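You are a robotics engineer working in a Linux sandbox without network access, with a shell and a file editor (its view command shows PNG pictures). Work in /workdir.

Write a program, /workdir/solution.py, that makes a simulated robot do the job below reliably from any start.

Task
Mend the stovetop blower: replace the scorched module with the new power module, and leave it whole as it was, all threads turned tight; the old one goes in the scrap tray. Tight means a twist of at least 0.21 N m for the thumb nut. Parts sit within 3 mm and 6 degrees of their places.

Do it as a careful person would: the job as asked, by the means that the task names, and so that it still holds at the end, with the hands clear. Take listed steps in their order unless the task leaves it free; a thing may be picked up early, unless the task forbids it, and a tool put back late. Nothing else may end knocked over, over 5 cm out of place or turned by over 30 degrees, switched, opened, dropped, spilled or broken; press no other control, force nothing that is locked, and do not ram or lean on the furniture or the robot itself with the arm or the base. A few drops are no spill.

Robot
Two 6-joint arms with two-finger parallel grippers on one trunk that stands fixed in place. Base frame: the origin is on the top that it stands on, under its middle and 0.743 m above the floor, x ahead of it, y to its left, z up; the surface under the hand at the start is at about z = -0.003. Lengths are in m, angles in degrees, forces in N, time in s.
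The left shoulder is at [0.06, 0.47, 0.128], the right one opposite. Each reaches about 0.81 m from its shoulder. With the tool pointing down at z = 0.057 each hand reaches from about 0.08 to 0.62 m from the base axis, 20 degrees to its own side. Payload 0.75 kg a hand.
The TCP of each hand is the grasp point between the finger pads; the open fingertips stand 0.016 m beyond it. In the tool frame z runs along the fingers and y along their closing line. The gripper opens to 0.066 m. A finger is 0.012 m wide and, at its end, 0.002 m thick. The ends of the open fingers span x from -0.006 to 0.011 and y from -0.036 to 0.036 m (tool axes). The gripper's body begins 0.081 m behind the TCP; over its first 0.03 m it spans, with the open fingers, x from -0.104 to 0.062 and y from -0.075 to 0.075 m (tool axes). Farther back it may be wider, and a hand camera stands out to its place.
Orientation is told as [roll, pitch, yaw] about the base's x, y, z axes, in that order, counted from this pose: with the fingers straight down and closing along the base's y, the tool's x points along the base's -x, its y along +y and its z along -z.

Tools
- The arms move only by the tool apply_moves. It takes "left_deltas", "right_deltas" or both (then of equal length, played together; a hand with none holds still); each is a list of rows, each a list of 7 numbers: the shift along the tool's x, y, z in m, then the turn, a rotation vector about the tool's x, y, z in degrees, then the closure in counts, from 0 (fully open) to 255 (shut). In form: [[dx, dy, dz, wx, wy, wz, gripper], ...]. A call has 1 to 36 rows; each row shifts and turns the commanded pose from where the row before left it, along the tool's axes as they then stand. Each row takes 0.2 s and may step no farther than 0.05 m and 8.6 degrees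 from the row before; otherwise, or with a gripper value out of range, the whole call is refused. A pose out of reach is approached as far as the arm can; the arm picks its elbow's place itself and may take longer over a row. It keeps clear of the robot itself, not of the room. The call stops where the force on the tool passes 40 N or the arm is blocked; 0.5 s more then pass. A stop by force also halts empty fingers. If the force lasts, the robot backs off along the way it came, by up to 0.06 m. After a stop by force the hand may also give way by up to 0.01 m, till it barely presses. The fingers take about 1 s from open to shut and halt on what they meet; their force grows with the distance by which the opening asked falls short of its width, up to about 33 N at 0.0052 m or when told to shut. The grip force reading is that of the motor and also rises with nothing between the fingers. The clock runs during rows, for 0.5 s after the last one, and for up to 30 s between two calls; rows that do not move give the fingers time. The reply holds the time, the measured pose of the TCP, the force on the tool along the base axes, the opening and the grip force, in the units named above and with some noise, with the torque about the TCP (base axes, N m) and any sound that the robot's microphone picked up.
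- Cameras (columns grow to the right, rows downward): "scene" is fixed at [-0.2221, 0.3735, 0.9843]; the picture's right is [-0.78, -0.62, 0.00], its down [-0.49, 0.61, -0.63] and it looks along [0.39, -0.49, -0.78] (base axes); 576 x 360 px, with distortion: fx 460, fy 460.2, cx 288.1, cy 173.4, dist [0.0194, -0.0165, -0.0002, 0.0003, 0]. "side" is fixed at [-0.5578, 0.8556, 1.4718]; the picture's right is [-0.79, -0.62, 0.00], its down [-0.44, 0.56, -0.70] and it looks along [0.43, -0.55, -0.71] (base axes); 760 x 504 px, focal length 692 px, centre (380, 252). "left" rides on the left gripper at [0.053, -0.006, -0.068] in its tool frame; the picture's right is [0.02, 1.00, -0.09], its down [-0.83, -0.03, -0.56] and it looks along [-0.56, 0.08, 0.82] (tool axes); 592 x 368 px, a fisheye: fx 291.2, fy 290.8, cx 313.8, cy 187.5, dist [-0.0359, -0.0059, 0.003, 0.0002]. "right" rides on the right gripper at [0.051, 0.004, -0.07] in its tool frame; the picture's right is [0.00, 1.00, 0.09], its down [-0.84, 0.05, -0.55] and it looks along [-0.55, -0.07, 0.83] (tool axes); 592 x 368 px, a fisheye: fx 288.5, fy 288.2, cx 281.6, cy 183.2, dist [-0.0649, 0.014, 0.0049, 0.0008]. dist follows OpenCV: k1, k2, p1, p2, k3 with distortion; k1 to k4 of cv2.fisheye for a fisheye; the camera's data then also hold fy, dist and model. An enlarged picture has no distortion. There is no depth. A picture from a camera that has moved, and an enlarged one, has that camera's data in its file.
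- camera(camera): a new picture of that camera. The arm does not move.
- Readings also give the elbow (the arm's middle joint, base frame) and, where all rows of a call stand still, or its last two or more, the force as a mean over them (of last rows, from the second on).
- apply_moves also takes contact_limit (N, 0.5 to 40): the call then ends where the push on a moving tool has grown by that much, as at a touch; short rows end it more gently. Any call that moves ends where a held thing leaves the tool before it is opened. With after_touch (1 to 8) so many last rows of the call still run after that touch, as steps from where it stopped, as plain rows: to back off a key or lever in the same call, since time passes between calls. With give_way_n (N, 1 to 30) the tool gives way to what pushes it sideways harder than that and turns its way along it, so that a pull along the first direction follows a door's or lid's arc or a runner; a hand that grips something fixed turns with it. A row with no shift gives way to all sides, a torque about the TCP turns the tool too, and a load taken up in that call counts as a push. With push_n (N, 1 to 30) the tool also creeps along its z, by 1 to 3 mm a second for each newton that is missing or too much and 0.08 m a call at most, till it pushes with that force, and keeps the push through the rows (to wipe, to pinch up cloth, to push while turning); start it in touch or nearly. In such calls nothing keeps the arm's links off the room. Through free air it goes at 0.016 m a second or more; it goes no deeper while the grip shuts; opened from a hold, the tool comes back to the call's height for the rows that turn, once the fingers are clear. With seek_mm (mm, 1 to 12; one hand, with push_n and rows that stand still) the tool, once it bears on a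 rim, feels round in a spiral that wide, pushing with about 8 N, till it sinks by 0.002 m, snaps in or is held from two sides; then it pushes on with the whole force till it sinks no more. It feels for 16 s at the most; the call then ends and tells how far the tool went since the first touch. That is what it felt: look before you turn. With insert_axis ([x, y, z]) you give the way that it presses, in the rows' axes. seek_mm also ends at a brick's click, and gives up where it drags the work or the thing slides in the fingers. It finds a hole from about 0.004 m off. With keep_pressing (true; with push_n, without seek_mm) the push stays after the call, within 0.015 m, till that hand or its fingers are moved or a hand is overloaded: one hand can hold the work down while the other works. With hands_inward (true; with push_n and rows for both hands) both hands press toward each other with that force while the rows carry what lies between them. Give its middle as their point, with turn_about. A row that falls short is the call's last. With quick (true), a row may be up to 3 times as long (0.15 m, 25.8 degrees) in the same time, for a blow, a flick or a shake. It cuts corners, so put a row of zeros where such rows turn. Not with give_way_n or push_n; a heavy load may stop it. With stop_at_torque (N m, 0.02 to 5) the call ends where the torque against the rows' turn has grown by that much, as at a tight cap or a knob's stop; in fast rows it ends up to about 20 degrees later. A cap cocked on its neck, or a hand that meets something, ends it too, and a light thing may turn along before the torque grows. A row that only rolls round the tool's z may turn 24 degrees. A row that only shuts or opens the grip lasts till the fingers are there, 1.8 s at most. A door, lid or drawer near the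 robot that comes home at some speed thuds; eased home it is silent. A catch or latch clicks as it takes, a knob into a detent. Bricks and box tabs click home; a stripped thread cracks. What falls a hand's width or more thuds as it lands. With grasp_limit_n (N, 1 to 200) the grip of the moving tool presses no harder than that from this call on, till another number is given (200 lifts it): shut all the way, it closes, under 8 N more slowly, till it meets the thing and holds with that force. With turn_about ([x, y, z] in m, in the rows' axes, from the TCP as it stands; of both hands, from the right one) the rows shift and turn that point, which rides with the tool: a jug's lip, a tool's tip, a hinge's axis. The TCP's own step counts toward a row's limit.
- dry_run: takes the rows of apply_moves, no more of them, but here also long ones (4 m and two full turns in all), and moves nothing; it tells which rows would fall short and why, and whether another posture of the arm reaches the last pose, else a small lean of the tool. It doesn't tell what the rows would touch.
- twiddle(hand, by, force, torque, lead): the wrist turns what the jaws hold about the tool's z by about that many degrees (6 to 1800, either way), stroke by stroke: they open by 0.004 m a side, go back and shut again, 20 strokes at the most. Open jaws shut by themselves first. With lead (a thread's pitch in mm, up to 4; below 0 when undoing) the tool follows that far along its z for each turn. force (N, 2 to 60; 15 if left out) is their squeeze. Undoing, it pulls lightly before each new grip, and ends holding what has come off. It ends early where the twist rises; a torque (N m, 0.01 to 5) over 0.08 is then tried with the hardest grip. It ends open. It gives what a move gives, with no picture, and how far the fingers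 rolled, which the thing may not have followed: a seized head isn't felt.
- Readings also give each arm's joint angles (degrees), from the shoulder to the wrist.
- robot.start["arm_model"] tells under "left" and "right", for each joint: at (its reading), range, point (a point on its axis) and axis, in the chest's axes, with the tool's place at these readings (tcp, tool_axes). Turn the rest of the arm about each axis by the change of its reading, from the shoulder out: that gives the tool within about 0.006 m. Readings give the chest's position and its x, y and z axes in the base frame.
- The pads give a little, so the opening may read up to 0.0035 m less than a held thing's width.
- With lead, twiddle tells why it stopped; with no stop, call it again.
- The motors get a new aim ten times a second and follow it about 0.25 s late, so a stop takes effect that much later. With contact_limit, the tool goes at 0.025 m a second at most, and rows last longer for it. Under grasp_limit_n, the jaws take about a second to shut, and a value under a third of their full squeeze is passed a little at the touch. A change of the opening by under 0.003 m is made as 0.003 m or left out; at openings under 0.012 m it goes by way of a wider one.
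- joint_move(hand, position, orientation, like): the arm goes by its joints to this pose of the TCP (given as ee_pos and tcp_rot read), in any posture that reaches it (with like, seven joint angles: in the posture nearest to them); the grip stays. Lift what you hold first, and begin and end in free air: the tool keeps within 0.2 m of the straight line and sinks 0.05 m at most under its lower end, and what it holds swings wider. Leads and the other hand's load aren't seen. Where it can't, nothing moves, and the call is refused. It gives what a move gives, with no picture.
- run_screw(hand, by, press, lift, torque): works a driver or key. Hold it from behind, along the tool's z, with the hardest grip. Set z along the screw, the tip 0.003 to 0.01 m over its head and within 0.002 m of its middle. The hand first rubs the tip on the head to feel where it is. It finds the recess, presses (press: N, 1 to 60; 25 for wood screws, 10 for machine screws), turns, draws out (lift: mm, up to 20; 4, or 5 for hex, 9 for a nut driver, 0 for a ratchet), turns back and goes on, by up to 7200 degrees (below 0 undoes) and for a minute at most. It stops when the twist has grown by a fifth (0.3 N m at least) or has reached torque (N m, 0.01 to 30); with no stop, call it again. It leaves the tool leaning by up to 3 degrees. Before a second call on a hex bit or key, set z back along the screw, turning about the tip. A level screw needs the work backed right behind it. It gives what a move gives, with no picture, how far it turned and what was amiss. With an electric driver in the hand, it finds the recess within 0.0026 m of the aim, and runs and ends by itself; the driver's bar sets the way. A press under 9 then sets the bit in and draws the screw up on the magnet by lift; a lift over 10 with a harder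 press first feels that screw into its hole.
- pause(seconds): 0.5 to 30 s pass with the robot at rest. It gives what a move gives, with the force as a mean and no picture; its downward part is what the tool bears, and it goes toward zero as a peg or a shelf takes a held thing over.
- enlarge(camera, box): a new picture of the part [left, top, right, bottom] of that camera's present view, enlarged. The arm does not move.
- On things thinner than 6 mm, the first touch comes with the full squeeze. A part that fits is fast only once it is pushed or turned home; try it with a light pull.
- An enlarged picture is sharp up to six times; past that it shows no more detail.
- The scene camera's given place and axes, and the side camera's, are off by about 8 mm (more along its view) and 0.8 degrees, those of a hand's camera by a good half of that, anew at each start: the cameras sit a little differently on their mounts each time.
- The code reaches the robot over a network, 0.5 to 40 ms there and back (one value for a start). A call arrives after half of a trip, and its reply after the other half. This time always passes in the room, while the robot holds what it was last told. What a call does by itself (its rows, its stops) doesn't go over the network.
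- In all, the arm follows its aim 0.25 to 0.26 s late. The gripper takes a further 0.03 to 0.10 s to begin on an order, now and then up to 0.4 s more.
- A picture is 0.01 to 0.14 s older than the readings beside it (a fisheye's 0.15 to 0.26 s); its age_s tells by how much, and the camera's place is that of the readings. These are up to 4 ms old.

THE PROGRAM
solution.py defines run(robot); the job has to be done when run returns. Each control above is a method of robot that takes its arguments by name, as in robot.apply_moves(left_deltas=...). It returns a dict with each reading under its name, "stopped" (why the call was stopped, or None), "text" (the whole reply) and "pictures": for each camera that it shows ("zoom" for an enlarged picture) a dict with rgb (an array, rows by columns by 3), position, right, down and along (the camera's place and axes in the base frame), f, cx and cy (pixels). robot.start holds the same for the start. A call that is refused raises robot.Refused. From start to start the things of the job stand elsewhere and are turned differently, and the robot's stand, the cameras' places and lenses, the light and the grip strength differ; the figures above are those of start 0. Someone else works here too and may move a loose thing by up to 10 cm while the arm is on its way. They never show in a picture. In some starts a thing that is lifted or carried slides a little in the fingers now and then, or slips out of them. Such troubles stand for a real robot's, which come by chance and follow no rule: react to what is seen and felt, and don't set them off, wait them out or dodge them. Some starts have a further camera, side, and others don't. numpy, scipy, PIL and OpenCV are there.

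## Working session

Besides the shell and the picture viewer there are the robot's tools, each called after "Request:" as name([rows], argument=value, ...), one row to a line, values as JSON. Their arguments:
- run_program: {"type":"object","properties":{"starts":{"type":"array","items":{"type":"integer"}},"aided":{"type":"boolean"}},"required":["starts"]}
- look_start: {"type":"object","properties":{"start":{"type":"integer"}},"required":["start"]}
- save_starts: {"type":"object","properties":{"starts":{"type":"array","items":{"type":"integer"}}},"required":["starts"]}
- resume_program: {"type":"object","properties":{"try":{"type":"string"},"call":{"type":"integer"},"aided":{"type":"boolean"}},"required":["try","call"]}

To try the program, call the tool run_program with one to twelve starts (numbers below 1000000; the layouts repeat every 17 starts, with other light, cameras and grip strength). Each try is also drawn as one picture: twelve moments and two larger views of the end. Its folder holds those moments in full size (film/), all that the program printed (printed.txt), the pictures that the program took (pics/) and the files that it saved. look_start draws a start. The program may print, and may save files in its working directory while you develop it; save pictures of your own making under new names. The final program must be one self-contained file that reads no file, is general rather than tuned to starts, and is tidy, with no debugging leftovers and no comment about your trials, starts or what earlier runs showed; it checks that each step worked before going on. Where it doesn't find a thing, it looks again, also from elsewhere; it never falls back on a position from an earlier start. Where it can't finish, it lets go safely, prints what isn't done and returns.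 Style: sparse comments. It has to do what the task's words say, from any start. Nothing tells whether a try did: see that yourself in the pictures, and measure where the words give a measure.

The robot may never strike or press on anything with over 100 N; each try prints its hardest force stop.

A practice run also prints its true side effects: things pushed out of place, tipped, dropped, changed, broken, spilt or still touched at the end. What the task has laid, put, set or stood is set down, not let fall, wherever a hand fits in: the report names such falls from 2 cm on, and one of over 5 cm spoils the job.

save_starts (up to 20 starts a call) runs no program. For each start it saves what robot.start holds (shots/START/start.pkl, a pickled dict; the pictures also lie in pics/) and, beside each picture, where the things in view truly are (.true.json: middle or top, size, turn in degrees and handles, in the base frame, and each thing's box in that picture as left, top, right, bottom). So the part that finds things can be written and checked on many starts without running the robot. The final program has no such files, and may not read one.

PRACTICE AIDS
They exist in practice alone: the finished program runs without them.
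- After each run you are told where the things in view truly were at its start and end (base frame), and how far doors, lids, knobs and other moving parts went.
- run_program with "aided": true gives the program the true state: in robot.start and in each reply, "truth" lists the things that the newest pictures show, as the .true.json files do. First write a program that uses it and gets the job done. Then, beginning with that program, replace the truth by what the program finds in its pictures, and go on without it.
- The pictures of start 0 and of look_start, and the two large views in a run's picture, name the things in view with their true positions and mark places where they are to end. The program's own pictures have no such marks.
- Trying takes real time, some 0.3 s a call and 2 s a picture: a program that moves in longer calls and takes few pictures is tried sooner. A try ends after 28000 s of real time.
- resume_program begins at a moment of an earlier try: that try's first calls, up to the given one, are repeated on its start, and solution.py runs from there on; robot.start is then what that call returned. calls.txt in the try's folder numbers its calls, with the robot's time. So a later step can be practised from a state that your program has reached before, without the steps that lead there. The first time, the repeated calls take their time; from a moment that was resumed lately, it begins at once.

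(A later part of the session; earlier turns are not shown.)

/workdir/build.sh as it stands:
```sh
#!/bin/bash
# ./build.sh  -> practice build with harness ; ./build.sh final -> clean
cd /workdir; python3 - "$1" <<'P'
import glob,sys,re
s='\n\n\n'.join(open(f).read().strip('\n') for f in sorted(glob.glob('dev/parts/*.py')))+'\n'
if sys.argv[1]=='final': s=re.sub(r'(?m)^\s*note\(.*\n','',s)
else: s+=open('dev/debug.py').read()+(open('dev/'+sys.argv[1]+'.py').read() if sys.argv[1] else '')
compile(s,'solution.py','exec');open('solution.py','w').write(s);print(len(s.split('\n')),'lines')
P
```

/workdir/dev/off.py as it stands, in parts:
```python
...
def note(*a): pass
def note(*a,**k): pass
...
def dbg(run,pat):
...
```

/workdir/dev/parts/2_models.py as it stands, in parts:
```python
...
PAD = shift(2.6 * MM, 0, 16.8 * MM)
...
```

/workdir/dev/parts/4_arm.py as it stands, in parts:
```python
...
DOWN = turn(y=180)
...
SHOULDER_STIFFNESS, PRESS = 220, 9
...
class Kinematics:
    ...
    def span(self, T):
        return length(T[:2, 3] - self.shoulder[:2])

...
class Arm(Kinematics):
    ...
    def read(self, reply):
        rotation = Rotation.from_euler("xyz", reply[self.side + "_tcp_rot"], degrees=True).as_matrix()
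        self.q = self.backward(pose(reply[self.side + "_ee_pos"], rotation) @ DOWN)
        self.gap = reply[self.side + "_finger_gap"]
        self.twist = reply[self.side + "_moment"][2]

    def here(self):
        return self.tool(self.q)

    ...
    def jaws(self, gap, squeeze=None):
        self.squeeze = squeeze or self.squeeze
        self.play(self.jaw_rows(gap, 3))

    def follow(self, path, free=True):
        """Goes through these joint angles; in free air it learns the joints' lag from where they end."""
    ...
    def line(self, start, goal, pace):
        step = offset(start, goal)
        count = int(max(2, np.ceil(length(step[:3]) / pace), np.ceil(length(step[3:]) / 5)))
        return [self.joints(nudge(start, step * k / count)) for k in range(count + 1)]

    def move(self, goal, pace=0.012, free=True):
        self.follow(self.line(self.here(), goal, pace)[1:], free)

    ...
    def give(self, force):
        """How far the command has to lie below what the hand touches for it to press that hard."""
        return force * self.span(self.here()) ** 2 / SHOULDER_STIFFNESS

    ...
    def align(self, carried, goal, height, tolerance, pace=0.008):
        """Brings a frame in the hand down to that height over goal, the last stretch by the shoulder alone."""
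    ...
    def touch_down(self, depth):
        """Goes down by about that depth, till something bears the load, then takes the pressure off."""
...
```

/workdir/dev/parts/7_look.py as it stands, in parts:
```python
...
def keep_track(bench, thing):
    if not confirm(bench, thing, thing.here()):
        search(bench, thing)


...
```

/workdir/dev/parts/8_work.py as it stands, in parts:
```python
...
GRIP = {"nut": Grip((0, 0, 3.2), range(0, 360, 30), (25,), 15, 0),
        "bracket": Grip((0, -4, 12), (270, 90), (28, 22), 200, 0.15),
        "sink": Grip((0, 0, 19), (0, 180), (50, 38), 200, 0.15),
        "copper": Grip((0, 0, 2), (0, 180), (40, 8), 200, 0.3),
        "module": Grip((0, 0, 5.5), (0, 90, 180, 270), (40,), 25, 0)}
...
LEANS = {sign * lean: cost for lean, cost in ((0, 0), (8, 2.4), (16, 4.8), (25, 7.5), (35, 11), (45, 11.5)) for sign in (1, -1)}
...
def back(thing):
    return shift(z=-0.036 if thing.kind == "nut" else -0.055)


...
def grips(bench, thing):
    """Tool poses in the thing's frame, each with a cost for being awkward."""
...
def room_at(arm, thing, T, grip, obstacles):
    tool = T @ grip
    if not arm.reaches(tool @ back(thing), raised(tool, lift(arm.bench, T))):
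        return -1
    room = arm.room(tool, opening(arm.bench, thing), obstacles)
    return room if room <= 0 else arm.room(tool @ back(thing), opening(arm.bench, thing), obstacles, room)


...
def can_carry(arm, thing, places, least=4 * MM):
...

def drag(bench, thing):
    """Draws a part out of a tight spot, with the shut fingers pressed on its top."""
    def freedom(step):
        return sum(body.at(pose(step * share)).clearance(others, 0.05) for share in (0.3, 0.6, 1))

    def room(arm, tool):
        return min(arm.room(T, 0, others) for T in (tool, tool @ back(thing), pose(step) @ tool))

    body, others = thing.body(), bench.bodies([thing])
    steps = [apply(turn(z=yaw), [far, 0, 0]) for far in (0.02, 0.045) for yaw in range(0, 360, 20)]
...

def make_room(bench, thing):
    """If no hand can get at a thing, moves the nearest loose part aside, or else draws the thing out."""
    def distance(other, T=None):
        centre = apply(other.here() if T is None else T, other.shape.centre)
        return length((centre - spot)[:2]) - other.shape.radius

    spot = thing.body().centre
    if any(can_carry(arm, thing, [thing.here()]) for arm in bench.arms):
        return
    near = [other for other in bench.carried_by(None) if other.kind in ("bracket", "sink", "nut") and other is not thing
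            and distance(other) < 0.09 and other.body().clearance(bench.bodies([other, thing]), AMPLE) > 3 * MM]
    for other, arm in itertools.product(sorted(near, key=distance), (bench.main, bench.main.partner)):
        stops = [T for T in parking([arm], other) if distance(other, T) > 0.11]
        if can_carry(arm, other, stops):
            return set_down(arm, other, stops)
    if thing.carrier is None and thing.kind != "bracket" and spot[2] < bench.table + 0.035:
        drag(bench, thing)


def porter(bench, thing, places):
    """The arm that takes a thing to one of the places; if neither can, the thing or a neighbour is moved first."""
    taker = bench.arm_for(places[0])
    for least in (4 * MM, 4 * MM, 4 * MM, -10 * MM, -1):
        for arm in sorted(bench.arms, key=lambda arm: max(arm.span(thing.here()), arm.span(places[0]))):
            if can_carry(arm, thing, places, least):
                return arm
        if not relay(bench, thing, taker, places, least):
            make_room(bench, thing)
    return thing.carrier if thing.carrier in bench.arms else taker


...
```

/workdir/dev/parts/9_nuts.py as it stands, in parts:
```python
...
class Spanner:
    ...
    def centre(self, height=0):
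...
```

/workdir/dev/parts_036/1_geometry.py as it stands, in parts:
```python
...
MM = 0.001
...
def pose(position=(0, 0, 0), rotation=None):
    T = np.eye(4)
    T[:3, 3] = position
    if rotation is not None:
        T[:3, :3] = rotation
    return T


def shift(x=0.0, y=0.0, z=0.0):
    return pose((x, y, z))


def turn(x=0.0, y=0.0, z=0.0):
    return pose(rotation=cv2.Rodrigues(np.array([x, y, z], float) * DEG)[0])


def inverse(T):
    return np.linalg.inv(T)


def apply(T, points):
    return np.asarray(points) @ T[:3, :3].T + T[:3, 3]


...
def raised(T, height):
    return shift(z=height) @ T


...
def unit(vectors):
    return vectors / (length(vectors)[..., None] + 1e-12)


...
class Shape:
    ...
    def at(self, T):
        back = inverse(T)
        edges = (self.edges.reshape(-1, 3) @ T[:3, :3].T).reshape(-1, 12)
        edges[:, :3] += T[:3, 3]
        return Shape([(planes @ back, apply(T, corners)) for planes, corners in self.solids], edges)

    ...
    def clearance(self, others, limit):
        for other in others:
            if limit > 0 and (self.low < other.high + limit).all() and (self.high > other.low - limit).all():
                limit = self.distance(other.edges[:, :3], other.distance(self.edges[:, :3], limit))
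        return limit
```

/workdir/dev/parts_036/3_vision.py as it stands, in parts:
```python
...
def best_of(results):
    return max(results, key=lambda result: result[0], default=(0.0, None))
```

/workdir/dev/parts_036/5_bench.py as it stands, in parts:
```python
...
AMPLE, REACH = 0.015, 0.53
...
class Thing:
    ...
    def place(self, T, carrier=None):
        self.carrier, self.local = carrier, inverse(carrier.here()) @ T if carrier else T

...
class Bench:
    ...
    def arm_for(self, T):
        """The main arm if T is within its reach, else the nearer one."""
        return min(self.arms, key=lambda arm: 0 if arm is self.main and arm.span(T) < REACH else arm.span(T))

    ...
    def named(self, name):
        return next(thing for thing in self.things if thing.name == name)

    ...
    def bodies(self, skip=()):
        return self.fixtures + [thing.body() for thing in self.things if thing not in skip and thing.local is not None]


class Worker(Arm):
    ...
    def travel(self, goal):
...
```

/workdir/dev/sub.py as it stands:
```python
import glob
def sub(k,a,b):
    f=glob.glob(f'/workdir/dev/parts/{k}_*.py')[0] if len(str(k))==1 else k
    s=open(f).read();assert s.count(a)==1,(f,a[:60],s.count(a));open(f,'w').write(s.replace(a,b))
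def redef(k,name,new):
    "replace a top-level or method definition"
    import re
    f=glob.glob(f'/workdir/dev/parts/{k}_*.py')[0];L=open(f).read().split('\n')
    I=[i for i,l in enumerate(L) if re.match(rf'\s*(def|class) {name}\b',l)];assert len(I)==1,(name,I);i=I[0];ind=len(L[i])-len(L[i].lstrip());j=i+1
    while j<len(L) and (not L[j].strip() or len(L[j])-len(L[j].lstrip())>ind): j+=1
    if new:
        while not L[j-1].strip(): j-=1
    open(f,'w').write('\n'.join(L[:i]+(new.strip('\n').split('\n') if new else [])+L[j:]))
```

```bash
cd /workdir/dev; python3 - <<'E'
from sub import *
redef(8,'drag','''def way_out(bench, thing):
    """The shift along the table that leaves a hand most room to grip a thing, or None."""
    body, others, results = thing.body(), bench.bodies([thing]), []
    least = min(body.clearance(others, AMPLE), 3 * MM) - 1.5 * MM
    plain = [grip for cost, grip in grips(bench, thing) if cost < 5 * MM]
    for yaw in range(0, 360, 15):
        for far in (0.012, 0.025, 0.04, 0.06, 0.08, 0.1, 0.12):
            step = apply(turn(z=yaw), [far, 0, 0])
            if body.at(pose(step)).clearance(others, AMPLE) < least or step[0] < min(0, -0.04 - body.low[0]):
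                break
            T = pose(step) @ thing.here()
            room = max((room_at(bench.arm_for(T), thing, T, grip, others) for grip in plain), default=0)
            results += [(room - 0.1 * far, step)] * int(room > 6 * MM)
            if room > AMPLE - MM:
                break
    return best_of(results)[1]


def shove(bench, thing, step):
    """Slides a thing with the shut fingers: from behind if they fit there, else pressed on its top."""
    def room(arm, tips):
        tool = tips @ inverse(PAD)
        return min(arm.room(T, 0, others) for T in (tool, tool @ back(thing), pose(step) @ tool))

    body, others = thing.body(), bench.bodies([thing])
    trail = body.centre - np.arange(0, 0.1, 0.002)[:, None] * unit(step)
    rear = next(point for point in trail if body.distance(point[None], 0.03) > 7 * MM + 0.4 * np.ptp(body.corners[:, 2]))
    for spot, press in ((shift(*rear[:2], bench.table), 0), (shift(*body.centre[:2], body.high[2]), PRESS)):
        options = [(arm, spot @ turn(z=spin) @ DOWN @ turn(y=lean), LEANS[lean] * MM)
                   for arm in bench.arms for spin in range(0, 360, 30) for lean in (0, 16, -16)]
        _, (arm, tips) = best_of([(room(arm, T) - cost - 0.01 * arm.span(T), (arm, T)) for arm, T, cost in options])
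        note("shove", thing.name, room(arm, tips) * 1e3, step * 1e3, arm.side, press)
        if room(arm, tips) > 5 * MM:
            break
    else:
        return
    arm.jaws(0, GRIP["nut"].squeeze)
    arm.travel(tips @ inverse(PAD) @ back(thing))
    thing.lost = True
    arm.align(PAD, tips, 5 * MM, 2 * MM)
    arm.touch_down(6 * MM)
    start = raised(arm.here(), 1.5 * MM - arm.give(press))
    arm.follow(arm.line(start, pose(step + unit(step) * 6 * MM) @ start, 0.004), free=False)
    thing.place(pose(step) @ thing.here())
    arm.move(arm.here() @ back(thing), 0.008, free=False)
    keep_track(bench, thing)
    thing.lost = False
''')
sub(8,'''def make_room(bench, thing):
    """If no hand can get at a thing, moves the nearest loose part aside, or else draws the thing out."""''','''def make_room(bench, thing, least):
    """If no hand can get at a thing, moves the nearest loose part aside, or else slides the thing out."""''')
sub(8,'if can_carry(arm, other, stops):','if can_carry(arm, other, stops, least):')
sub(8,'''        drag(bench, thing)
''','''        step = way_out(bench, thing)
        if step is not None:
            shove(bench, thing, step)
''')
sub(8,'make_room(bench, thing)\n','make_room(bench, thing, least)\n')
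sub(8,'(4 * MM, 4 * MM, 4 * MM, -10 * MM, -1)','(4 * MM, 4 * MM, 4 * MM, 0, -10 * MM, -1)')
E
cat > t8.py <<'E'
exec(open('off.py').read())
for run,pat,name in (('036_start39','0409_step','copper plate'),('036_start45','0821_step','copper plate'),('036_start41','*_step','first nut'),('036_start49','*_step','heat sink')):
    n,J,x=list(dbg(run,pat))[-1];b=J.bench;t0=time.time();print(n,way_out(b,b.named(name)),time.time()-t0)
E
python3 t8.py; rm -rf ../runs/038*/pics ../runs/038*/dbg/*.pkl; grep -v "moved\|touch\|head pan\| grip " ../runs/036_start41/log.txt | sed -n '/put_on first nut/,/AGAIN/p' | cut -c1-110 | head -40;  grep -v "moved\|touch\|head pan\| grip " ../runs/036_start48/log.txt | sed -n '/put_on power/,/AGAIN/p' | cut -c1-110 | head -12
```

```text
39:0409_step [-0.01035276  0.03863703  0.        ] 0.6791601181030273
45:0821_step [-0.03863703  0.01035276  0.        ] 1.6235685348510742
41:0829_step [-0.02165064  0.0125      0.        ] 4.748528480529785
49:0482_step [-0.02165064  0.0125      0.        ] 1.8498101234436035
762 ===== put_on first nut 1724 1758
765 look first nut 0.19 [-16.6 -20.7 -0.8 0.0 -0.0 -3.6]
774 confirm first nut 0.29 [221.7 -108.9 12.9]
776 confirm first nut 0.28 [222.6 -108.5 10.4]
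778 confirm first nut 0.18 [164.0 -93.9 -4.9]
780 confirm first nut 0.28 [222.7 -104.5 7.8]
782 confirm first nut 0.19 [161.5 -92.2 -6.3]
784 confirm first nut 0.30 [225.5 -116.7 18.5]
786 confirm first nut 0.26 [221.5 -94.1 7.2]
788 confirm first nut 0.22 [222.0 -94.0 5.4]
790 confirm first nut 0.28 [207.8 -111.9 -12.4]
792 confirm first nut 0.15 [174.2 -100.9 -7.1]
794 confirm first nut 0.16 [171.0 -96.0 -4.7]
796 confirm first nut 0.20 [171.2 -96.6 -2.8]
821 confirm first nut 0.71 [264.2 356.5 5.8]
821 AGAIN the hand can't get at the first nut
382 ===== put_on power module 960 1011
385 look power module 0.21 [-1.4 9.6 1.4 0.0 -0.0 12.4]
394 confirm power module 0.00 [283.9 43.1 -4.4]
396 confirm power module 0.00 [283.9 41.1 -4.4]
398 confirm power module 0.00 [25.0 -9.3 -4.4]
400 confirm power module 0.00 [286.9 38.1 14.4]
402 confirm power module 0.00 [275.9 38.1 14.4]
404 confirm power module 0.23 [40.1 -0.2 54.3]
428 confirm power module 0.00 [284.9 44.9 -4.4]
430 confirm power module 0.00 [283.9 43.9 -4.4]
432 confirm power module 0.00 [286.2 73.1 -4.4]
434 confirm power module 0.00 [286.2 72.1 -4.4]
```

```bash
cd /workdir; mkdir -p keep; for s in 36 39 41 43 45 47 48 49; do find runs/036_start$s/dbg -name '*.pkl' ! -name '*_step.pkl' ! -name '0024_scan.pkl' -delete; done; rm -rf runs/034_* runs/028_*; rmdir keep; du -sh .; ./build.sh inject
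```

```text
1.3G	.
2150 lines
```

Request:
run_program(starts=[19,20,23,24,25,26,27,29,30,31,32,33], aided=true)

```text
start 19: the program ran to its end; ended at 3182 s after 1339 calls; force stops 0; side effects: none; picture: runs/039_start19/film.png
truly, at the start (base frame, m): blower foot middle [0.135, -0.053, 0.081], turned -68.0 degrees; power module middle [0.151, 0.073, 0.002], turned -180.0 degrees; copper plate middle [0.135, -0.053, 0.097], turned -68.0 degrees; heat sink middle [0.135, -0.053, 0.122], turned -68.0 degrees; motor bracket middle [0.122, -0.058, 0.164], turned -68.0 degrees; propeller middle [0.092, -0.07, 0.17], turned -68.0 degrees; thumb nut middle [0.115, -0.003, 0.161], turned -135.0 degrees; thumb nut middle [0.155, -0.104, 0.162], turned 54.0 degrees; scorched module middle [0.135, -0.053, 0.087], turned -68.0 degrees; scrap top [0.136, -0.288, 0.0], turned -87.0 degrees; scrap tray middle [0.136, -0.288, 0.008], turned -87.0 degrees; leaflet middle [0.446, 0.212, 0.12], turned -99.0 degrees
truly, at the end (base frame, m): blower foot middle [0.136, -0.056, 0.081], turned -67.0 degrees; power module middle [0.136, -0.056, 0.087], turned -157.0 degrees; copper plate middle [0.136, -0.055, 0.098], turned 113.0 degrees; heat sink middle [0.136, -0.055, 0.122], turned -67.0 degrees; motor bracket middle [0.124, -0.061, 0.164], turned -67.0 degrees; propeller middle [0.094, -0.074, 0.17], turned -67.0 degrees; thumb nut middle [0.089, -0.014, 0.159], turned -124.0 degrees; thumb nut middle [0.157, -0.105, 0.161], turned -61.0 degrees; scorched module middle [0.133, -0.298, 0.006], turned 1.0 degrees; scrap top [0.135, -0.3, 0.0], turned -93.0 degrees; scrap tray middle [0.135, -0.3, 0.008], turned -93.0 degrees; leaflet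 middle [0.446, 0.212, 0.12], turned -99.0 degrees
inject 217 first nut [ 261. -259.  232.]
Mishap: injected
inject 429 copper plate [ 82. -73. 179.]
Mishap: injected
inject 741 first nut [117.  -4. 180.]
Mishap: injected
Mishap: the first nut can't be found
Mishap: the hand can't get at the first nut
Mishap: the first nut can't be found
Mishap: the hand can't get at the first nut
Mishap: the first nut can't be found
Mishap: the first nut can't be found
Not done: put the first nut on; tighten the nuts; clear the left hand; clear the right hand.
1339 calls 2803 s

start 20: the program ran to its end; ended at 1446 s after 541 calls; force stops 0; side effects: none; picture: runs/039_start20/film.png
truly, at the start (base frame, m): blower foot middle [0.248, 0.117, 0.078], turned -110.0 degrees; power module middle [0.112, 0.013, 0.0], turned 177.0 degrees; copper plate middle [0.248, 0.117, 0.095], turned -110.0 degrees; heat sink middle [0.248, 0.117, 0.119], turned -110.0 degrees; motor bracket middle [0.235, 0.122, 0.161], turned -110.0 degrees; propeller middle [0.205, 0.133, 0.167], turned -110.0 degrees; thumb nut middle [0.266, 0.168, 0.157], turned 0.0 degrees; thumb nut middle [0.229, 0.067, 0.156], turned -110.0 degrees; scorched module middle [0.248, 0.117, 0.084], turned -110.0 degrees; scrap top [0.051, -0.173, -0.002], turned -88.0 degrees; leaflet middle [0.466, 0.385, 0.132], turned -84.0 degrees
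truly, at the end (base frame, m): blower foot middle [0.25, 0.111, 0.078], turned -112.0 degrees; power module middle [0.25, 0.112, 0.084], turned 68.0 degrees; copper plate middle [0.25, 0.189, 0.007], turned -131.0 degrees; heat sink middle [0.08, 0.261, 0.014], turned -120.0 degrees; motor bracket middle [0.236, -0.079, 0.03], turned 60.0 degrees; propeller middle [0.253, -0.089, 0.056], turned 60.0 degrees; thumb nut middle [0.101, 0.1, 0.002], turned -32.0 degrees; thumb nut middle [0.04, 0.12, 0.002], turned 119.0 degrees; scorched module middle [0.052, -0.173, 0.004], turned 2.0 degrees; scrap top [0.051, -0.173, -0.002], turned -88.0 degrees; leaflet middle [0.466, 0.385, 0.132], turned -84.0 degrees
inject 302 heat sink [160. 240.  72.]
Mishap: injected
inject 335 copper plate [182. 208. 188.]
Mishap: injected
Mishap: the hand can't get at the copper plate
Mishap: the hand can't get at the copper plate
Mishap: the hand can't get at the copper plate
Mishap: the hand can't get at the copper plate
Mishap: the hand can't get at the copper plate
Mishap: the hand can't get at the copper plate
Mishap: the hand can't get at the copper plate
Not done: put the copper plate on; put the heat sink on; put the motor bracket on; put the second nut on; put the first nut on; tighten the nuts; clear the left hand; clear the right hand.
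541 calls 1584 s

start 23: the program ran to its end; ended at 1471 s after 550 calls; force stops 0; side effects: none; picture: runs/039_start23/film.png
truly, at the start (base frame, m): blower foot middle [0.285, 0.029, 0.07], turned -86.0 degrees; power module middle [0.08, 0.072, 0.0], turned 7.0 degrees; copper plate middle [0.285, 0.029, 0.086], turned -86.0 degrees; heat sink middle [0.285, 0.029, 0.108], turned -86.0 degrees; motor bracket middle [0.273, 0.028, 0.146], turned -86.0 degrees; propeller middle [0.244, 0.026, 0.151], turned -86.0 degrees; thumb nut middle [0.282, 0.078, 0.142], turned -86.0 degrees; thumb nut middle [0.289, -0.02, 0.143], turned -161.0 degrees; scorched module middle [0.285, 0.029, 0.076], turned -86.0 degrees; scrap top [0.147, -0.274, -0.002], turned -79.0 degrees; leaflet middle [0.462, 0.165, 0.121], turned -95.0 degrees; scrap tray middle [0.147, -0.274, 0.006], turned -79.0 degrees
truly, at the end (base frame, m): blower foot middle [0.285, 0.026, 0.07], turned -85.0 degrees; power module middle [0.065, 0.055, 0.0], turned 23.0 degrees; copper plate middle [0.243, 0.163, 0.035], turned 14.0 degrees; heat sink middle [0.243, 0.162, 0.013], turned 14.0 degrees; motor bracket middle [0.032, 0.118, 0.033], turned 31.0 degrees; propeller middle [0.041, 0.109, 0.007], turned 31.0 degrees; thumb nut middle [0.165, 0.066, 0.001], turned 58.0 degrees; thumb nut middle [0.202, -0.139, 0.001], turned 108.0 degrees; scorched module middle [0.147, -0.281, 0.004], turned -169.0 degrees; scrap top [0.147, -0.274, -0.002], turned -79.0 degrees; scrap tray middle [0.147, -0.274, 0.006], turned -79.0 degrees; leaflet middle [0.462, 0.165, 0.121], turned -95.0 degrees
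inject 242 motor bracket [241.  60. 227.]
Mishap: injected
Mishap: the fingers missed the power module
Mishap: the hand can't get at the power module
Mishap: the hand can't get at the power module
Mishap: the power module can't be found
Mishap: the hand can't get at the power module
Mishap: the hand can't get at the power module
Mishap: the hand can't get at the power module
Not done: put the power module on; put the copper plate on; put the heat sink on; put the motor bracket on; put the second nut on; put the first nut on; tighten the nuts; clear the left hand; clear the right hand.
550 calls 1483 s

start 24: the program ran to its end; ended at 2242 s after 1057 calls; force stops 0; side effects: none; picture: runs/039_start24/film.png
truly, at the start (base frame, m): blower foot middle [0.199, 0.185, 0.067], turned -107.0 degrees; power module middle [0.172, -0.008, -0.003], turned -82.0 degrees; copper plate middle [0.199, 0.185, 0.082], turned -107.0 degrees; heat sink middle [0.199, 0.185, 0.105], turned -107.0 degrees; motor bracket middle [0.187, 0.188, 0.142], turned -107.0 degrees; propeller middle [0.159, 0.197, 0.148], turned -107.0 degrees; thumb nut middle [0.213, 0.231, 0.14], turned 102.0 degrees; thumb nut middle [0.185, 0.138, 0.138], turned -107.0 degrees; scrap top [0.223, -0.11, -0.005], turned 130.0 degrees; leaflet middle [0.398, 0.236, 0.123], turned -94.0 degrees
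truly, at the end (base frame, m): blower foot middle [0.203, 0.184, 0.067], turned -107.0 degrees; power module middle [0.203, 0.184, 0.073], turned 163.0 degrees; copper plate middle [0.202, 0.184, 0.082], turned -107.0 degrees; heat sink middle [0.202, 0.185, 0.105], turned -107.0 degrees; motor bracket middle [0.19, 0.188, 0.142], turned -107.0 degrees; propeller middle [0.162, 0.196, 0.148], turned -107.0 degrees; thumb nut middle [0.217, 0.231, 0.138], turned 153.0 degrees; thumb nut middle [0.189, 0.138, 0.138], turned 141.0 degrees; scorched module middle [0.226, -0.111, 0.001], turned 130.0 degrees; scrap top [0.223, -0.11, -0.005], turned 130.0 degrees; leaflet middle [0.398, 0.236, 0.123], turned -94.0 degrees
Mishap: the copper plate isn't home in its seat
Mishap: the heat sink doesn't go onto the studs
The blower is mended, and the scorched module is in the scrap tray.
1057 calls 2398 s

start 25: the program ran to its end; ended at 442 s after 192 calls; force stops 0; side effects: none; picture: runs/039_start25/film.png
truly, at the start (base frame, m): blower foot middle [0.132, 0.002, 0.068], turned -72.0 degrees; power module middle [0.04, -0.147, -0.004], turned -155.0 degrees; copper plate middle [0.132, 0.002, 0.084], turned -72.0 degrees; heat sink middle [0.132, 0.002, 0.107], turned -72.0 degrees; motor bracket middle [0.12, -0.002, 0.145], turned -72.0 degrees; propeller middle [0.092, -0.012, 0.15], turned -72.0 degrees; thumb nut middle [0.117, 0.049, 0.141], turned 54.0 degrees; thumb nut middle [0.148, -0.046, 0.142], turned 105.0 degrees; scorched module middle [0.132, 0.002, 0.074], turned -72.0 degrees; scrap top [0.22, -0.119, -0.006], turned 24.0 degrees; scrap tray middle [0.22, -0.119, 0.002], turned 24.0 degrees; leaflet middle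 [0.363, 0.297, 0.133], turned -78.0 degrees
truly, at the end (base frame, m): blower foot middle [0.124, -0.001, 0.068], turned -69.0 degrees; power module middle [0.04, -0.147, -0.004], turned -155.0 degrees; copper plate middle [0.124, -0.001, 0.084], turned -69.0 degrees; heat sink middle [0.124, -0.001, 0.106], turned -69.0 degrees; motor bracket middle [0.113, -0.005, 0.145], turned -69.0 degrees; propeller middle [0.085, -0.016, 0.15], turned -69.0 degrees; thumb nut middle [0.112, 0.023, 0.141], turned -147.0 degrees; thumb nut middle [0.142, -0.047, 0.142], turned 108.0 degrees; scorched module middle [0.124, -0.001, 0.074], turned -69.0 degrees; scrap top [0.22, -0.119, -0.006], turned 24.0 degrees; leaflet middle [0.363, 0.297, 0.133], turned -78.0 degrees
inject 165 first nut [102.  21. 239.]
Mishap: injected
Mishap: the hand can't get at the first nut
Mishap: the hand can't get at the first nut
Mishap: the hand can't get at the first nut
Mishap: the hand can't get at the first nut
Mishap: the hand can't get at the first nut
Mishap: the hand can't get at the first nut
Not done: take the first nut off; take the second nut off; take the motor bracket off; take the heat sink off; take the copper plate off; scrap the scorched module; put the power module on; put the copper plate on; put the heat sink on; put the motor bracket on; put the second nut on; put the first nut on; tighten the nuts; clear the left hand; clear the right hand.
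192 calls 492 s

start 26: the program ran to its end; ended at 1903 s after 849 calls; force stops 0; side effects: none; picture: runs/039_start26/film.png
truly, at the start (base frame, m): blower foot middle [0.136, -0.013, 0.077], turned -100.0 degrees; power module middle [0.043, -0.113, 0.002], turned -159.0 degrees; copper plate middle [0.136, -0.013, 0.093], turned -100.0 degrees; heat sink middle [0.136, -0.013, 0.117], turned -100.0 degrees; motor bracket middle [0.123, -0.01, 0.157], turned -100.0 degrees; propeller middle [0.093, -0.005, 0.163], turned -100.0 degrees; thumb nut middle [0.146, 0.038, 0.155], turned -116.0 degrees; thumb nut middle [0.127, -0.064, 0.153], turned -100.0 degrees; scorched module middle [0.136, -0.013, 0.083], turned -100.0 degrees; scrap top [0.222, -0.257, 0.0], turned -89.0 degrees; leaflet middle [0.326, 0.369, 0.12], turned -76.0 degrees; scrap tray middle [0.222, -0.257, 0.008], turned -89.0 degrees
truly, at the end (base frame, m): blower foot middle [0.134, -0.014, 0.077], turned -99.0 degrees; power module middle [0.043, -0.113, 0.002], turned -159.0 degrees; copper plate middle [0.04, -0.217, 0.052], turned 0.0 degrees; heat sink middle [0.04, -0.22, 0.016], turned 0.0 degrees; motor bracket middle [0.263, -0.105, 0.03], turned -151.0 degrees; propeller middle [0.254, -0.089, 0.055], turned -151.0 degrees; thumb nut middle [0.342, -0.182, 0.004], turned -129.0 degrees; thumb nut middle [0.339, -0.242, 0.004], turned -139.0 degrees; scorched module middle [0.04, -0.217, 0.042], turned 0.0 degrees; scrap top [0.222, -0.257, 0.0], turned -89.0 degrees; leaflet middle [0.326, 0.369, 0.12], turned -76.0 degrees; scrap tray middle [0.222, -0.257, 0.008], turned -89.0 degrees
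Mishap: the fingers missed the scorched module
Mishap: the scorched module can't be found
Mishap: the scorched module can't be found
Mishap: the scorched module can't be found
Mishap: the scorched module can't be found
Mishap: the scorched module can't be found
Mishap: the scorched module can't be found
Not done: scrap the scorched module; put the power module on; put the copper plate on; put the heat sink on; put the motor bracket on; put the second nut on; put the first nut on; tighten the nuts; clear the left hand; clear the right hand.
849 calls 1686 s

start 27: the program ran to its end; ended at 2047 s after 1007 calls; force stops 0; side effects: none; picture: runs/039_start27/film.png
truly, at the start (base frame, m): blower foot middle [0.131, 0.097, 0.071], turned -32.0 degrees; power module middle [0.106, -0.274, 0.004], turned 159.0 degrees; heat sink middle [0.131, 0.097, 0.107], turned -32.0 degrees; motor bracket middle [0.125, 0.087, 0.142], turned -32.0 degrees; propeller middle [0.11, 0.063, 0.147], turned -32.0 degrees; thumb nut middle [0.092, 0.122, 0.14], turned 25.0 degrees; thumb nut middle [0.17, 0.072, 0.14], turned -42.0 degrees; scrap top [0.254, -0.13, 0.002], turned 128.0 degrees; leaflet middle [0.421, 0.205, 0.123], turned -103.0 degrees
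truly, at the end (base frame, m): blower foot middle [0.143, 0.097, 0.071], turned -46.0 degrees; power module middle [0.143, 0.098, 0.076], turned -136.0 degrees; copper plate middle [0.143, 0.098, 0.085], turned -47.0 degrees; heat sink middle [0.144, 0.098, 0.107], turned -46.0 degrees; motor bracket middle [0.135, 0.09, 0.142], turned -46.0 degrees; propeller middle [0.115, 0.071, 0.147], turned -46.0 degrees; thumb nut middle [0.111, 0.131, 0.139], turned -49.0 degrees; thumb nut middle [0.175, 0.064, 0.139], turned 118.0 degrees; scorched module middle [0.247, -0.136, 0.008], turned 38.0 degrees; scrap top [0.254, -0.13, 0.002], turned 128.0 degrees; leaflet middle [0.421, 0.205, 0.123], turned -103.0 degrees; scrap tray middle [0.254, -0.13, 0.01], turned 128.0 degrees
inject 380 power module [142.  75. 182.]
Mishap: injected
inject 547 motor bracket [139.  91. 192.]
Mishap: injected
inject 567 second nut [179.  66. 156.]
Mishap: injected
The blower is mended, and the scorched module is in the scrap tray.
1007 calls 2167 s

start 29: the program ran to its end; ended at 4056 s after 1702 calls; force stops 0; side effects: none; picture: runs/039_start29/film.png
truly, at the start (base frame, m): blower foot middle [0.092, -0.126, 0.072], turned -137.0 degrees; power module middle [0.207, -0.093, 0.004], turned -137.0 degrees; copper plate middle [0.092, -0.126, 0.087], turned -137.0 degrees; heat sink middle [0.092, -0.126, 0.108], turned -137.0 degrees; motor bracket middle [0.084, -0.117, 0.144], turned -137.0 degrees; propeller middle [0.065, -0.097, 0.15], turned -137.0 degrees; thumb nut middle [0.126, -0.094, 0.141], turned -137.0 degrees; thumb nut middle [0.058, -0.159, 0.141], turned 100.0 degrees; scorched module middle [0.092, -0.126, 0.077], turned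 -137.0 degrees; scrap top [0.237, -0.335, 0.003], turned -92.0 degrees; leaflet middle [0.39, 0.294, 0.133], turned -91.0 degrees; scrap tray middle [0.237, -0.335, 0.011], turned -92.0 degrees
truly, at the end (base frame, m): 
inject 146 first nut [ 161. -199.   54.]
Mishap: injected
inject 229 motor bracket [ 276. -155.  109.]
Mishap: injected
inject 650 first nut [ 178. -205.  133.]
Mishap: injected
Mishap: the hand can't get at the first nut
Mishap: the hand can't get at the first nut
Mishap: the hand can't get at the first nut
Mishap: the hand can't get at the first nut
Mishap: the hand can't get at the first nut
Mishap: the hand can't get at the first nut
Not done: put the first nut on; tighten the nuts; clear the left hand; clear the right hand.
1702 calls 3622 s

start 30: the program ran to its end; ended at 1914 s after 934 calls; force stops 0; side effects: none; picture: runs/039_start30/film.png
truly, at the start (base frame, m): blower foot middle [0.171, 0.098, 0.075], turned -125.0 degrees; power module middle [0.202, -0.031, 0.0], turned -21.0 degrees; copper plate middle [0.171, 0.098, 0.091], turned -125.0 degrees; heat sink middle [0.171, 0.098, 0.115], turned -125.0 degrees; motor bracket middle [0.159, 0.106, 0.155], turned -125.0 degrees; propeller middle [0.134, 0.123, 0.161], turned -125.0 degrees; thumb nut middle [0.2, 0.14, 0.152], turned 164.0 degrees; thumb nut middle [0.141, 0.055, 0.152], turned -6.0 degrees; scorched module middle [0.171, 0.098, 0.081], turned -125.0 degrees; scrap top [0.204, -0.233, -0.002], turned -91.0 degrees; leaflet middle [0.339, 0.446, 0.12], turned -83.0 degrees; scrap tray middle [0.204, -0.233, 0.006], turned -91.0 degrees
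truly, at the end (base frame, m): blower foot middle [0.165, 0.105, 0.075], turned -131.0 degrees; power module middle [0.165, 0.105, 0.081], turned -41.0 degrees; copper plate middle [0.165, 0.105, 0.091], turned 49.0 degrees; heat sink middle [0.165, 0.105, 0.115], turned -131.0 degrees; motor bracket middle [0.155, 0.114, 0.155], turned -131.0 degrees; propeller middle [0.132, 0.134, 0.161], turned -131.0 degrees; thumb nut middle [0.199, 0.144, 0.151], turned -125.0 degrees; thumb nut middle [0.132, 0.065, 0.151], turned -23.0 degrees; scorched module middle [0.205, -0.224, 0.004], turned 164.0 degrees; scrap top [0.204, -0.233, -0.002], turned -91.0 degrees; leaflet middle [0.339, 0.446, 0.12], turned -83.0 degrees; scrap tray middle [0.204, -0.233, 0.006], turned -91.0 degrees
inject 258 heat sink [165.  95. 152.]
Mishap: injected
inject 306 copper plate [121. 261. 175.]
Mishap: injected
inject 348 scorched module [ 197. -236.   28.]
Mishap: injected
The blower is mended, and the scorched module is in the scrap tray.
934 calls 2086 s

start 31: the program ran to its end; ended at 2225 s after 1025 calls; force stops 0; side effects: none; picture: runs/039_start31/film.png
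truly, at the start (base frame, m): blower foot middle [0.083, 0.171, 0.07], turned -122.0 degrees; power module middle [0.204, -0.013, 0.003], turned -113.0 degrees; copper plate middle [0.083, 0.171, 0.085], turned -122.0 degrees; heat sink middle [0.083, 0.171, 0.107], turned -122.0 degrees; motor bracket middle [0.073, 0.177, 0.143], turned -122.0 degrees; propeller middle [0.049, 0.192, 0.148], turned -122.0 degrees; thumb nut middle [0.108, 0.21, 0.139], turned -122.0 degrees; thumb nut middle [0.059, 0.131, 0.141], turned -42.0 degrees; scrap top [0.158, -0.248, 0.001], turned -89.0 degrees; leaflet middle [0.382, 0.276, 0.14], turned -96.0 degrees; scrap tray middle [0.158, -0.248, 0.009], turned -89.0 degrees
truly, at the end (base frame, m): blower foot middle [0.085, 0.179, 0.07], turned -138.0 degrees; power module middle [0.085, 0.179, 0.076], turned -138.0 degrees; copper plate middle [0.085, 0.179, 0.085], turned -138.0 degrees; heat sink middle [0.086, 0.179, 0.107], turned -138.0 degrees; motor bracket middle [0.077, 0.188, 0.143], turned -138.0 degrees; propeller middle [0.058, 0.209, 0.148], turned -138.0 degrees; thumb nut middle [0.12, 0.21, 0.139], turned -172.0 degrees; thumb nut middle [0.05, 0.148, 0.139], turned -95.0 degrees; scorched module middle [0.156, -0.253, 0.007], turned 91.0 degrees; scrap top [0.158, -0.248, 0.001], turned -89.0 degrees; leaflet middle [0.382, 0.276, 0.14], turned -96.0 degrees; scrap tray middle [0.158, -0.248, 0.009], turned -89.0 degrees
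inject 286 copper plate [ 78. 169. 146.]
Mishap: injected
Mishap: the fingers missed the scorched module
inject 648 first nut [157. 202. 135.]
Mishap: injected
The blower is mended, and the scorched module is in the scrap tray.
1025 calls 2236 s

start 32: the program ran to its end; ended at 3320 s after 1683 calls; force stops 0; side effects: none; picture: runs/039_start32/film.png
truly, at the start (base frame, m): blower foot middle [0.163, -0.01, 0.07], turned -66.0 degrees; power module middle [0.177, 0.148, 0.003], turned 120.0 degrees; copper plate middle [0.163, -0.01, 0.084], turned -66.0 degrees; heat sink middle [0.163, -0.01, 0.105], turned -66.0 degrees; motor bracket middle [0.152, -0.015, 0.141], turned -66.0 degrees; propeller middle [0.127, -0.026, 0.146], turned -66.0 degrees; thumb nut middle [0.145, 0.032, 0.137], turned -66.0 degrees; thumb nut middle [0.182, -0.052, 0.139], turned 33.0 degrees; scorched module middle [0.163, -0.01, 0.075], turned -66.0 degrees; scrap top [0.196, -0.244, 0.001], turned -96.0 degrees; leaflet middle [0.394, 0.283, 0.129], turned -91.0 degrees; scrap tray middle [0.196, -0.244, 0.009], turned -96.0 degrees
truly, at the end (base frame, m): blower foot middle [0.148, -0.008, 0.07], turned -91.0 degrees; power module middle [0.149, -0.008, 0.075], turned -1.0 degrees; copper plate middle [0.148, -0.008, 0.084], turned -91.0 degrees; heat sink middle [0.149, -0.009, 0.105], turned 88.0 degrees; motor bracket middle [0.136, -0.008, 0.141], turned -91.0 degrees; propeller middle [0.109, -0.008, 0.146], turned -91.0 degrees; thumb nut middle [0.149, 0.038, 0.137], turned -162.0 degrees; thumb nut middle [0.147, -0.055, 0.137], turned 88.0 degrees; scorched module middle [0.194, -0.245, 0.007], turned 174.0 degrees; scrap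 top [0.196, -0.244, 0.001], turned -96.0 degrees; leaflet middle [0.394, 0.283, 0.129], turned -91.0 degrees; scrap tray middle [0.196, -0.244, 0.009], turned -96.0 degrees
inject 238 second nut [213. -79. 185.]
Mishap: injected
inject 321 copper plate [165. -14. 128.]
Mishap: injected
inject 518 heat sink [  32. -298.  108.]
Mishap: injected
Mishap: the first nut doesn't go onto the studs
The blower is mended, and the scorched module is in the scrap tray.
1683 calls 3286 s

start 33: the program ran to its end; ended at 2695 s after 1344 calls; force stops 0; side effects: none; picture: runs/039_start33/film.png
truly, at the start (base frame, m): blower foot middle [0.161, 0.017, 0.072], turned -108.0 degrees; power module middle [0.199, 0.189, 0.005], turned -54.0 degrees; copper plate middle [0.161, 0.017, 0.087], turned -107.0 degrees; heat sink middle [0.161, 0.017, 0.109], turned -107.0 degrees; motor bracket middle [0.149, 0.02, 0.145], turned -107.0 degrees; propeller middle [0.122, 0.029, 0.15], turned -107.0 degrees; thumb nut middle [0.175, 0.061, 0.142], turned -11.0 degrees; thumb nut middle [0.147, -0.028, 0.141], turned -107.0 degrees; scorched module middle [0.161, 0.017, 0.078], turned -107.0 degrees; scrap top [0.09, -0.226, 0.003], turned -23.0 degrees; leaflet middle [0.446, 0.29, 0.139], turned -86.0 degrees; scrap tray middle [0.09, -0.226, 0.011], turned -23.0 degrees
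truly, at the end (base frame, m): blower foot middle [0.176, 0.019, 0.072], turned -108.0 degrees; power module middle [0.176, 0.019, 0.078], turned 162.0 degrees; copper plate middle [0.176, 0.019, 0.087], turned 72.0 degrees; heat sink middle [0.176, 0.019, 0.109], turned -108.0 degrees; motor bracket middle [0.164, 0.022, 0.145], turned -108.0 degrees; propeller middle [0.138, 0.031, 0.15], turned -108.0 degrees; thumb nut middle [0.191, 0.063, 0.141], turned 0.0 degrees; thumb nut middle [0.161, -0.026, 0.141], turned 68.0 degrees; scorched module middle [0.09, -0.228, 0.008], turned 68.0 degrees; scrap top [0.09, -0.226, 0.003], turned -23.0 degrees; leaflet middle [0.452, 0.292, 0.139], turned -85.0 degrees; scrap tray middle [0.09, -0.226, 0.011], turned -23.0 degrees
Mishap: stopped in row 28 (left hand): the held thing left the tool; the commanded pose is now the measured one
inject 306 copper plate [292. 118. 184.]
Mishap: injected
inject 400 heat sink [301. 128.  39.]
Mishap: injected
Mishap: stopped in row 7 (left hand): the held thing left the tool; the commanded pose is now the measured one
Mishap: the copper plate doesn't go onto the studs
inject 759 heat sink [162.  11. 158.]
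Mishap: injected
The blower is mended, and the scorched module is in the scrap tray.
1344 calls 2775 s
```

```bash
cd /workdir; rm -rf runs/039*/pics; du -sh .
for s in 27 30; do rm runs/039_start$s/dbg/*.pkl; done; grep -h leaflet runs/039*/log.txt | tr '\n' ';'; echo; grep -v "head pan\| grip " runs/039_start26/log.txt | sed -n '/take_off copper/,/AGAIN/p' | cut -c1-170 | head -60; grep "felt\|closed copper" runs/039*/log.txt | cut -c10-
```

```text
5.3G	.
69 leaflet 0.68 [350.0 240.0];69 leaflet 0.68 [370.0 350.0];69 leaflet 0.72 [360.0 180.0];68 leaflet 0.68 [290.0 240.0];69 leaflet 0.74 [260.0 260.0];69 leaflet 0.65 [230.0 350.0];73 leaflet 0.67 [330.0 230.0];69 leaflet 0.72 [270.0 280.0];67 leaflet 0.53 [240.0 440.0];65 leaflet 0.76 [260.0 270.0];72 leaflet 0.68 [290.0 290.0];69 leaflet 0.69 [340.0 260.0];
274 ===== take_off copper plate 697 752
276   moved [-0.3 -3.2 0.5 -2.2 0.7 2.4] [0.9 -0.8 2.3] [-0.1 0.5 6.6 0.0 -7.1 0.8] [0.8 0.8 -0.9 -1.8 3.5 0.1]
277 look blower 0.58 [0.4 0.1 -1.3 -0.1 -0.0 -0.2]
279   moved [-1.2 -2.1 -2.8 0.8 0.8 -0.8] [0.8 0.8 3.2] [0.0 -0.0 6.8 0.1 -8.3 -0.0] [-0.3 24.6 -4.1 0.8 3.8 -1.2]
280   moved [-0.1 -3.1 8.7 -0.4 -4.8 -0.0] [-0.2 -2.2 -1.9] [0.0 1.1 0.0 0.0 0.0 0.0] [-0.4 -0.9 4.6 0.4 -1.1 -1.3]
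281   moved [-0.1 -1.5 -0.3 -0.1 0.0 -0.1] [0.1 0.2 1.4] [0.0 0.4 0.0 0.0 0.0 0.0] [-0.4 -0.6 4.3 0.4 -1.1 -1.3]
282   moved [0.1 -1.6 0.8 0.0 -1.9 0.0] [-0.0 0.3 0.9] [0.0 0.2 0.0 0.0 0.0 0.0] [-0.4 -0.6 5.0 0.4 -3.0 -1.3]
283   moved [0.4 0.7 -1.0 -0.3 2.1 0.4] [-0.3 -0.3 -0.1] [0.0 0.6 0.0 0.0 0.0 0.0] [0.0 1.2 4.1 0.2 -0.9 -0.8]
283 touch 5.08 -0.08
284   moved [-0.1 -6.1 0.2 -0.0 -0.3 -0.1] [0.1 0.2 4.8] [0.0 0.6 0.0 0.0 0.0 0.0] [-0.1 -5.5 4.3 0.2 -1.2 -0.9]
284 touch 0.20 -0.28
285 felt copper plate 0.60 -0.96
286   moved [-0.0 -0.3 -1.0 1.1 -0.7 -0.2] [-0.2 0.7 0.7] [-0.0 -0.6 -1.9 -0.0 2.6 0.0] [-0.2 25.6 7.8 -0.0 -2.0 0.5]
288   moved [1.1 0.1 -0.6 -1.6 2.1 -0.1] [-0.4 -0.4 0.2] [0.1 0.0 2.0 -0.1 -3.2 0.1] [-0.5 25.4 -3.0 -1.3 5.3 1.1]
289   moved [-0.1 -0.1 4.5 0.8 -5.1 -0.2] [-0.3 -0.3 -2.2] [0.0 0.8 0.0 0.0 0.0 0.0] [-0.6 0.4 1.5 -0.5 0.2 0.8]
290   moved [0.2 -0.2 -0.2 -0.1 -0.1 0.2] [-0.1 0.1 0.2] [0.0 0.3 0.0 0.0 0.0 0.0] [-0.4 0.3 1.3 -0.6 0.2 1.0]
291 closed copper plate -0.14 [-0.6 -1.1 -3.0 -0.3 -0.1 0.1]
292   moved [0.4 1.1 0.2 -1.0 -2.3 0.3] [0.1 0.8 -1.0] [-0.0 -0.1 -3.7 0.0 3.7 -0.0] [-0.3 30.9 11.7 -1.7 -3.6 1.0]
293 look copper plate 0.75 [-0.5 0.2 0.2 0.4 -0.5 -0.1]
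294   moved [1.0 2.8 3.0 1.6 -2.4 -1.6] [-0.9 -1.2 -2.6] [0.2 5.9 12.6 -0.3 -18.1 0.4] [0.3 -0.2 1.0 1.8 1.5 -2.9]
295 look copper plate 0.69 [-0.2 -0.1 0.1 -0.7 -0.2 -0.0]
296   moved [1.6 -6.6 -8.4 -2.1 11.5 7.0] [-0.3 2.3 6.5] [-0.2 2.1 2.2 -0.0 -4.8 -0.0] [2.7 -8.3 -9.5 -0.5 14.5 3.4]
297   moved [0.2 -9.5 2.8 -0.3 -4.4 0.4] [-0.1 0.8 3.0] [0.0 0.7 0.0 0.0 0.0 0.0] [2.9 -11.2 -6.7 -0.8 10.0 3.7]
297 touch 0.16 10.33
298   moved [-0.8 -12.8 0.1 1.2 -0.3 -1.5] [-0.1 1.6 5.6] [0.0 1.3 0.0 0.0 0.0 0.0] [2.1 -14.5 -6.6 0.4 9.7 2.3]
298 touch 0.10 10.23
301   moved [-2.8 -0.0 -2.1 1.0 2.0 -4.2] [0.9 0.5 1.0] [0.1 -3.9 -4.7 0.0 8.6 -0.0] [-2.8 16.0 6.1 1.6 0.8 -5.4]
302 look copper plate 0.69 [0.1 0.1 1.4 -0.0 0.1 0.4]
302 ===== scrap scorched module 751 797
303   moved [-0.6 -4.6 1.3 1.4 -1.4 -2.6] [-0.6 -0.3 1.3] [-13.7 -1.4 -3.9 0.1 5.5 27.3] [0.4 10.3 9.5 -0.6 -2.1 -4.4]
304 confirm scrap tray 0.54 [221.2 -255.8 -4.0]
306   moved [0.4 -0.7 -0.1 1.1 1.0 1.9] [-0.8 -0.2 0.6] [0.0 0.3 8.8 -0.0 -9.0 -0.0] [-1.1 1.5 -1.4 0.6 4.0 -0.4]
307 look blower 0.52 [0.2 0.9 -0.9 0.0 -0.4 -0.2]
308   moved [1.0 1.9 -1.5 -0.9 0.2 3.5] [-0.4 0.7 -0.7] [0.2 0.9 6.0 -0.4 -8.1 0.3] [0.1 3.5 -2.9 -0.6 3.5 1.3]
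309   moved [0.3 0.7 3.6 -0.2 -1.8 0.3] [-0.3 -1.1 -2.4] [0.0 0.7 0.0 0.0 0.0 0.0] [0.4 2.9 0.7 -0.8 1.7 1.6]
310   moved [-0.0 -0.7 1.0 -0.0 -1.5 0.0] [0.0 0.1 0.1] [0.0 0.3 0.0 0.0 0.0 0.0] [0.3 1.7 1.6 -0.8 0.3 1.7]
311 closed scorched module -41.44 [-0.3 0.4 -0.3 0.3 -0.2 -0.3]
311 AGAIN the fingers missed the scorched module
start19/log.txt:333 felt copper plate -0.93 -1.35
start19/log.txt:340 closed copper plate -0.48 [0.2 -1.8 0.3 0.2 0.1 -0.4]
start19/log.txt:421 closed copper plate -0.48 [-0.7 -0.4 -1.7 -0.2 0.2 -0.2]
start19/log.txt:513 closed copper plate -0.48 [-0.0 -0.6 1.1 0.4 0.5 -0.3]
start20/log.txt:323 felt copper plate 0.24 -0.90
start20/log.txt:329 closed copper plate -0.25 [-0.2 0.1 -0.2 -0.1 -0.0 -0.1]
start23/log.txt:294 felt copper plate -1.56 -1.42
start23/log.txt:300 closed copper plate -0.64 [-0.3 1.2 -2.2 0.2 0.1 -0.1]
start24/log.txt:303 felt copper plate 0.61 -1.25
start24/log.txt:309 closed copper plate -0.45 [-0.8 -0.3 0.3 -0.2 -0.1 0.0]
start24/log.txt:391 closed copper plate -0.45 [0.2 -0.3 0.0 -0.4 -0.1 -0.3]
start24/log.txt:427 closed copper plate -0.45 [0.1 0.2 -0.4 -0.2 0.1 -0.0]
start26/log.txt:285 felt copper plate 0.60 -0.96
start26/log.txt:291 closed copper plate -0.14 [-0.6 -1.1 -3.0 -0.3 -0.1 0.1]
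start27/log.txt:281 felt copper plate 1.48 -0.11
start27/log.txt:287 closed copper plate -0.46 [-0.7 0.3 -0.1 -0.5 0.1 0.1]
start27/log.txt:429 closed copper plate -0.46 [-0.2 2.5 -1.1 0.1 -0.0 -0.1]
start29/log.txt:274 felt copper plate 0.45 -0.78
start29/log.txt:283 closed copper plate -0.58 [-0.9 -0.6 0.8 0.5 -0.2 -0.3]
start29/log.txt:396 closed copper plate -0.58 [-0.7 0.0 -0.1 0.5 0.0 0.1]
start30/log.txt:293 felt copper plate 0.61 -1.46
start30/log.txt:300 closed copper plate -0.55 [-0.1 1.4 0.1 -0.2 -0.0 -0.1]
start30/log.txt:411 closed copper plate -0.55 [-1.0 -0.3 -0.7 -0.3 0.1 -0.4]
start31/log.txt:271 felt copper plate -1.48 -1.03
start31/log.txt:282 closed copper plate -0.53 [-0.2 0.3 0.2 0.8 0.0 -0.5]
start31/log.txt:299 closed copper plate -0.33 [-0.4 0.7 -1.0 -0.2 0.4 -0.2]
start31/log.txt:425 closed copper plate -0.53 [-0.8 1.3 0.3 -0.2 -0.3 -0.1]
start32/log.txt:311 felt copper plate 0.04 -1.16
start32/log.txt:317 closed copper plate -0.33 [0.5 -0.8 0.1 0.1 -0.3 -0.2]
start32/log.txt:337 felt copper plate 0.67 -0.26
start32/log.txt:343 closed copper plate -0.33 [0.1 -0.9 0.3 -0.1 -0.0 -0.4]
start32/log.txt:421 closed copper plate -0.33 [1.5 0.8 -0.2 0.3 -0.4 0.1]
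start33/log.txt:293 felt copper plate -1.30 -1.76
start33/log.txt:300 closed copper plate -0.27 [-0.4 -0.1 1.4 -0.5 -0.0 0.0]
start33/log.txt:452 closed copper plate -0.27 [-0.7 2.1 -0.5 0.3 0.3 0.3]
start33/log.txt:542 closed copper plate -0.07 [0.2 1.5 -1.1 -0.1 -0.5 -0.4]
```

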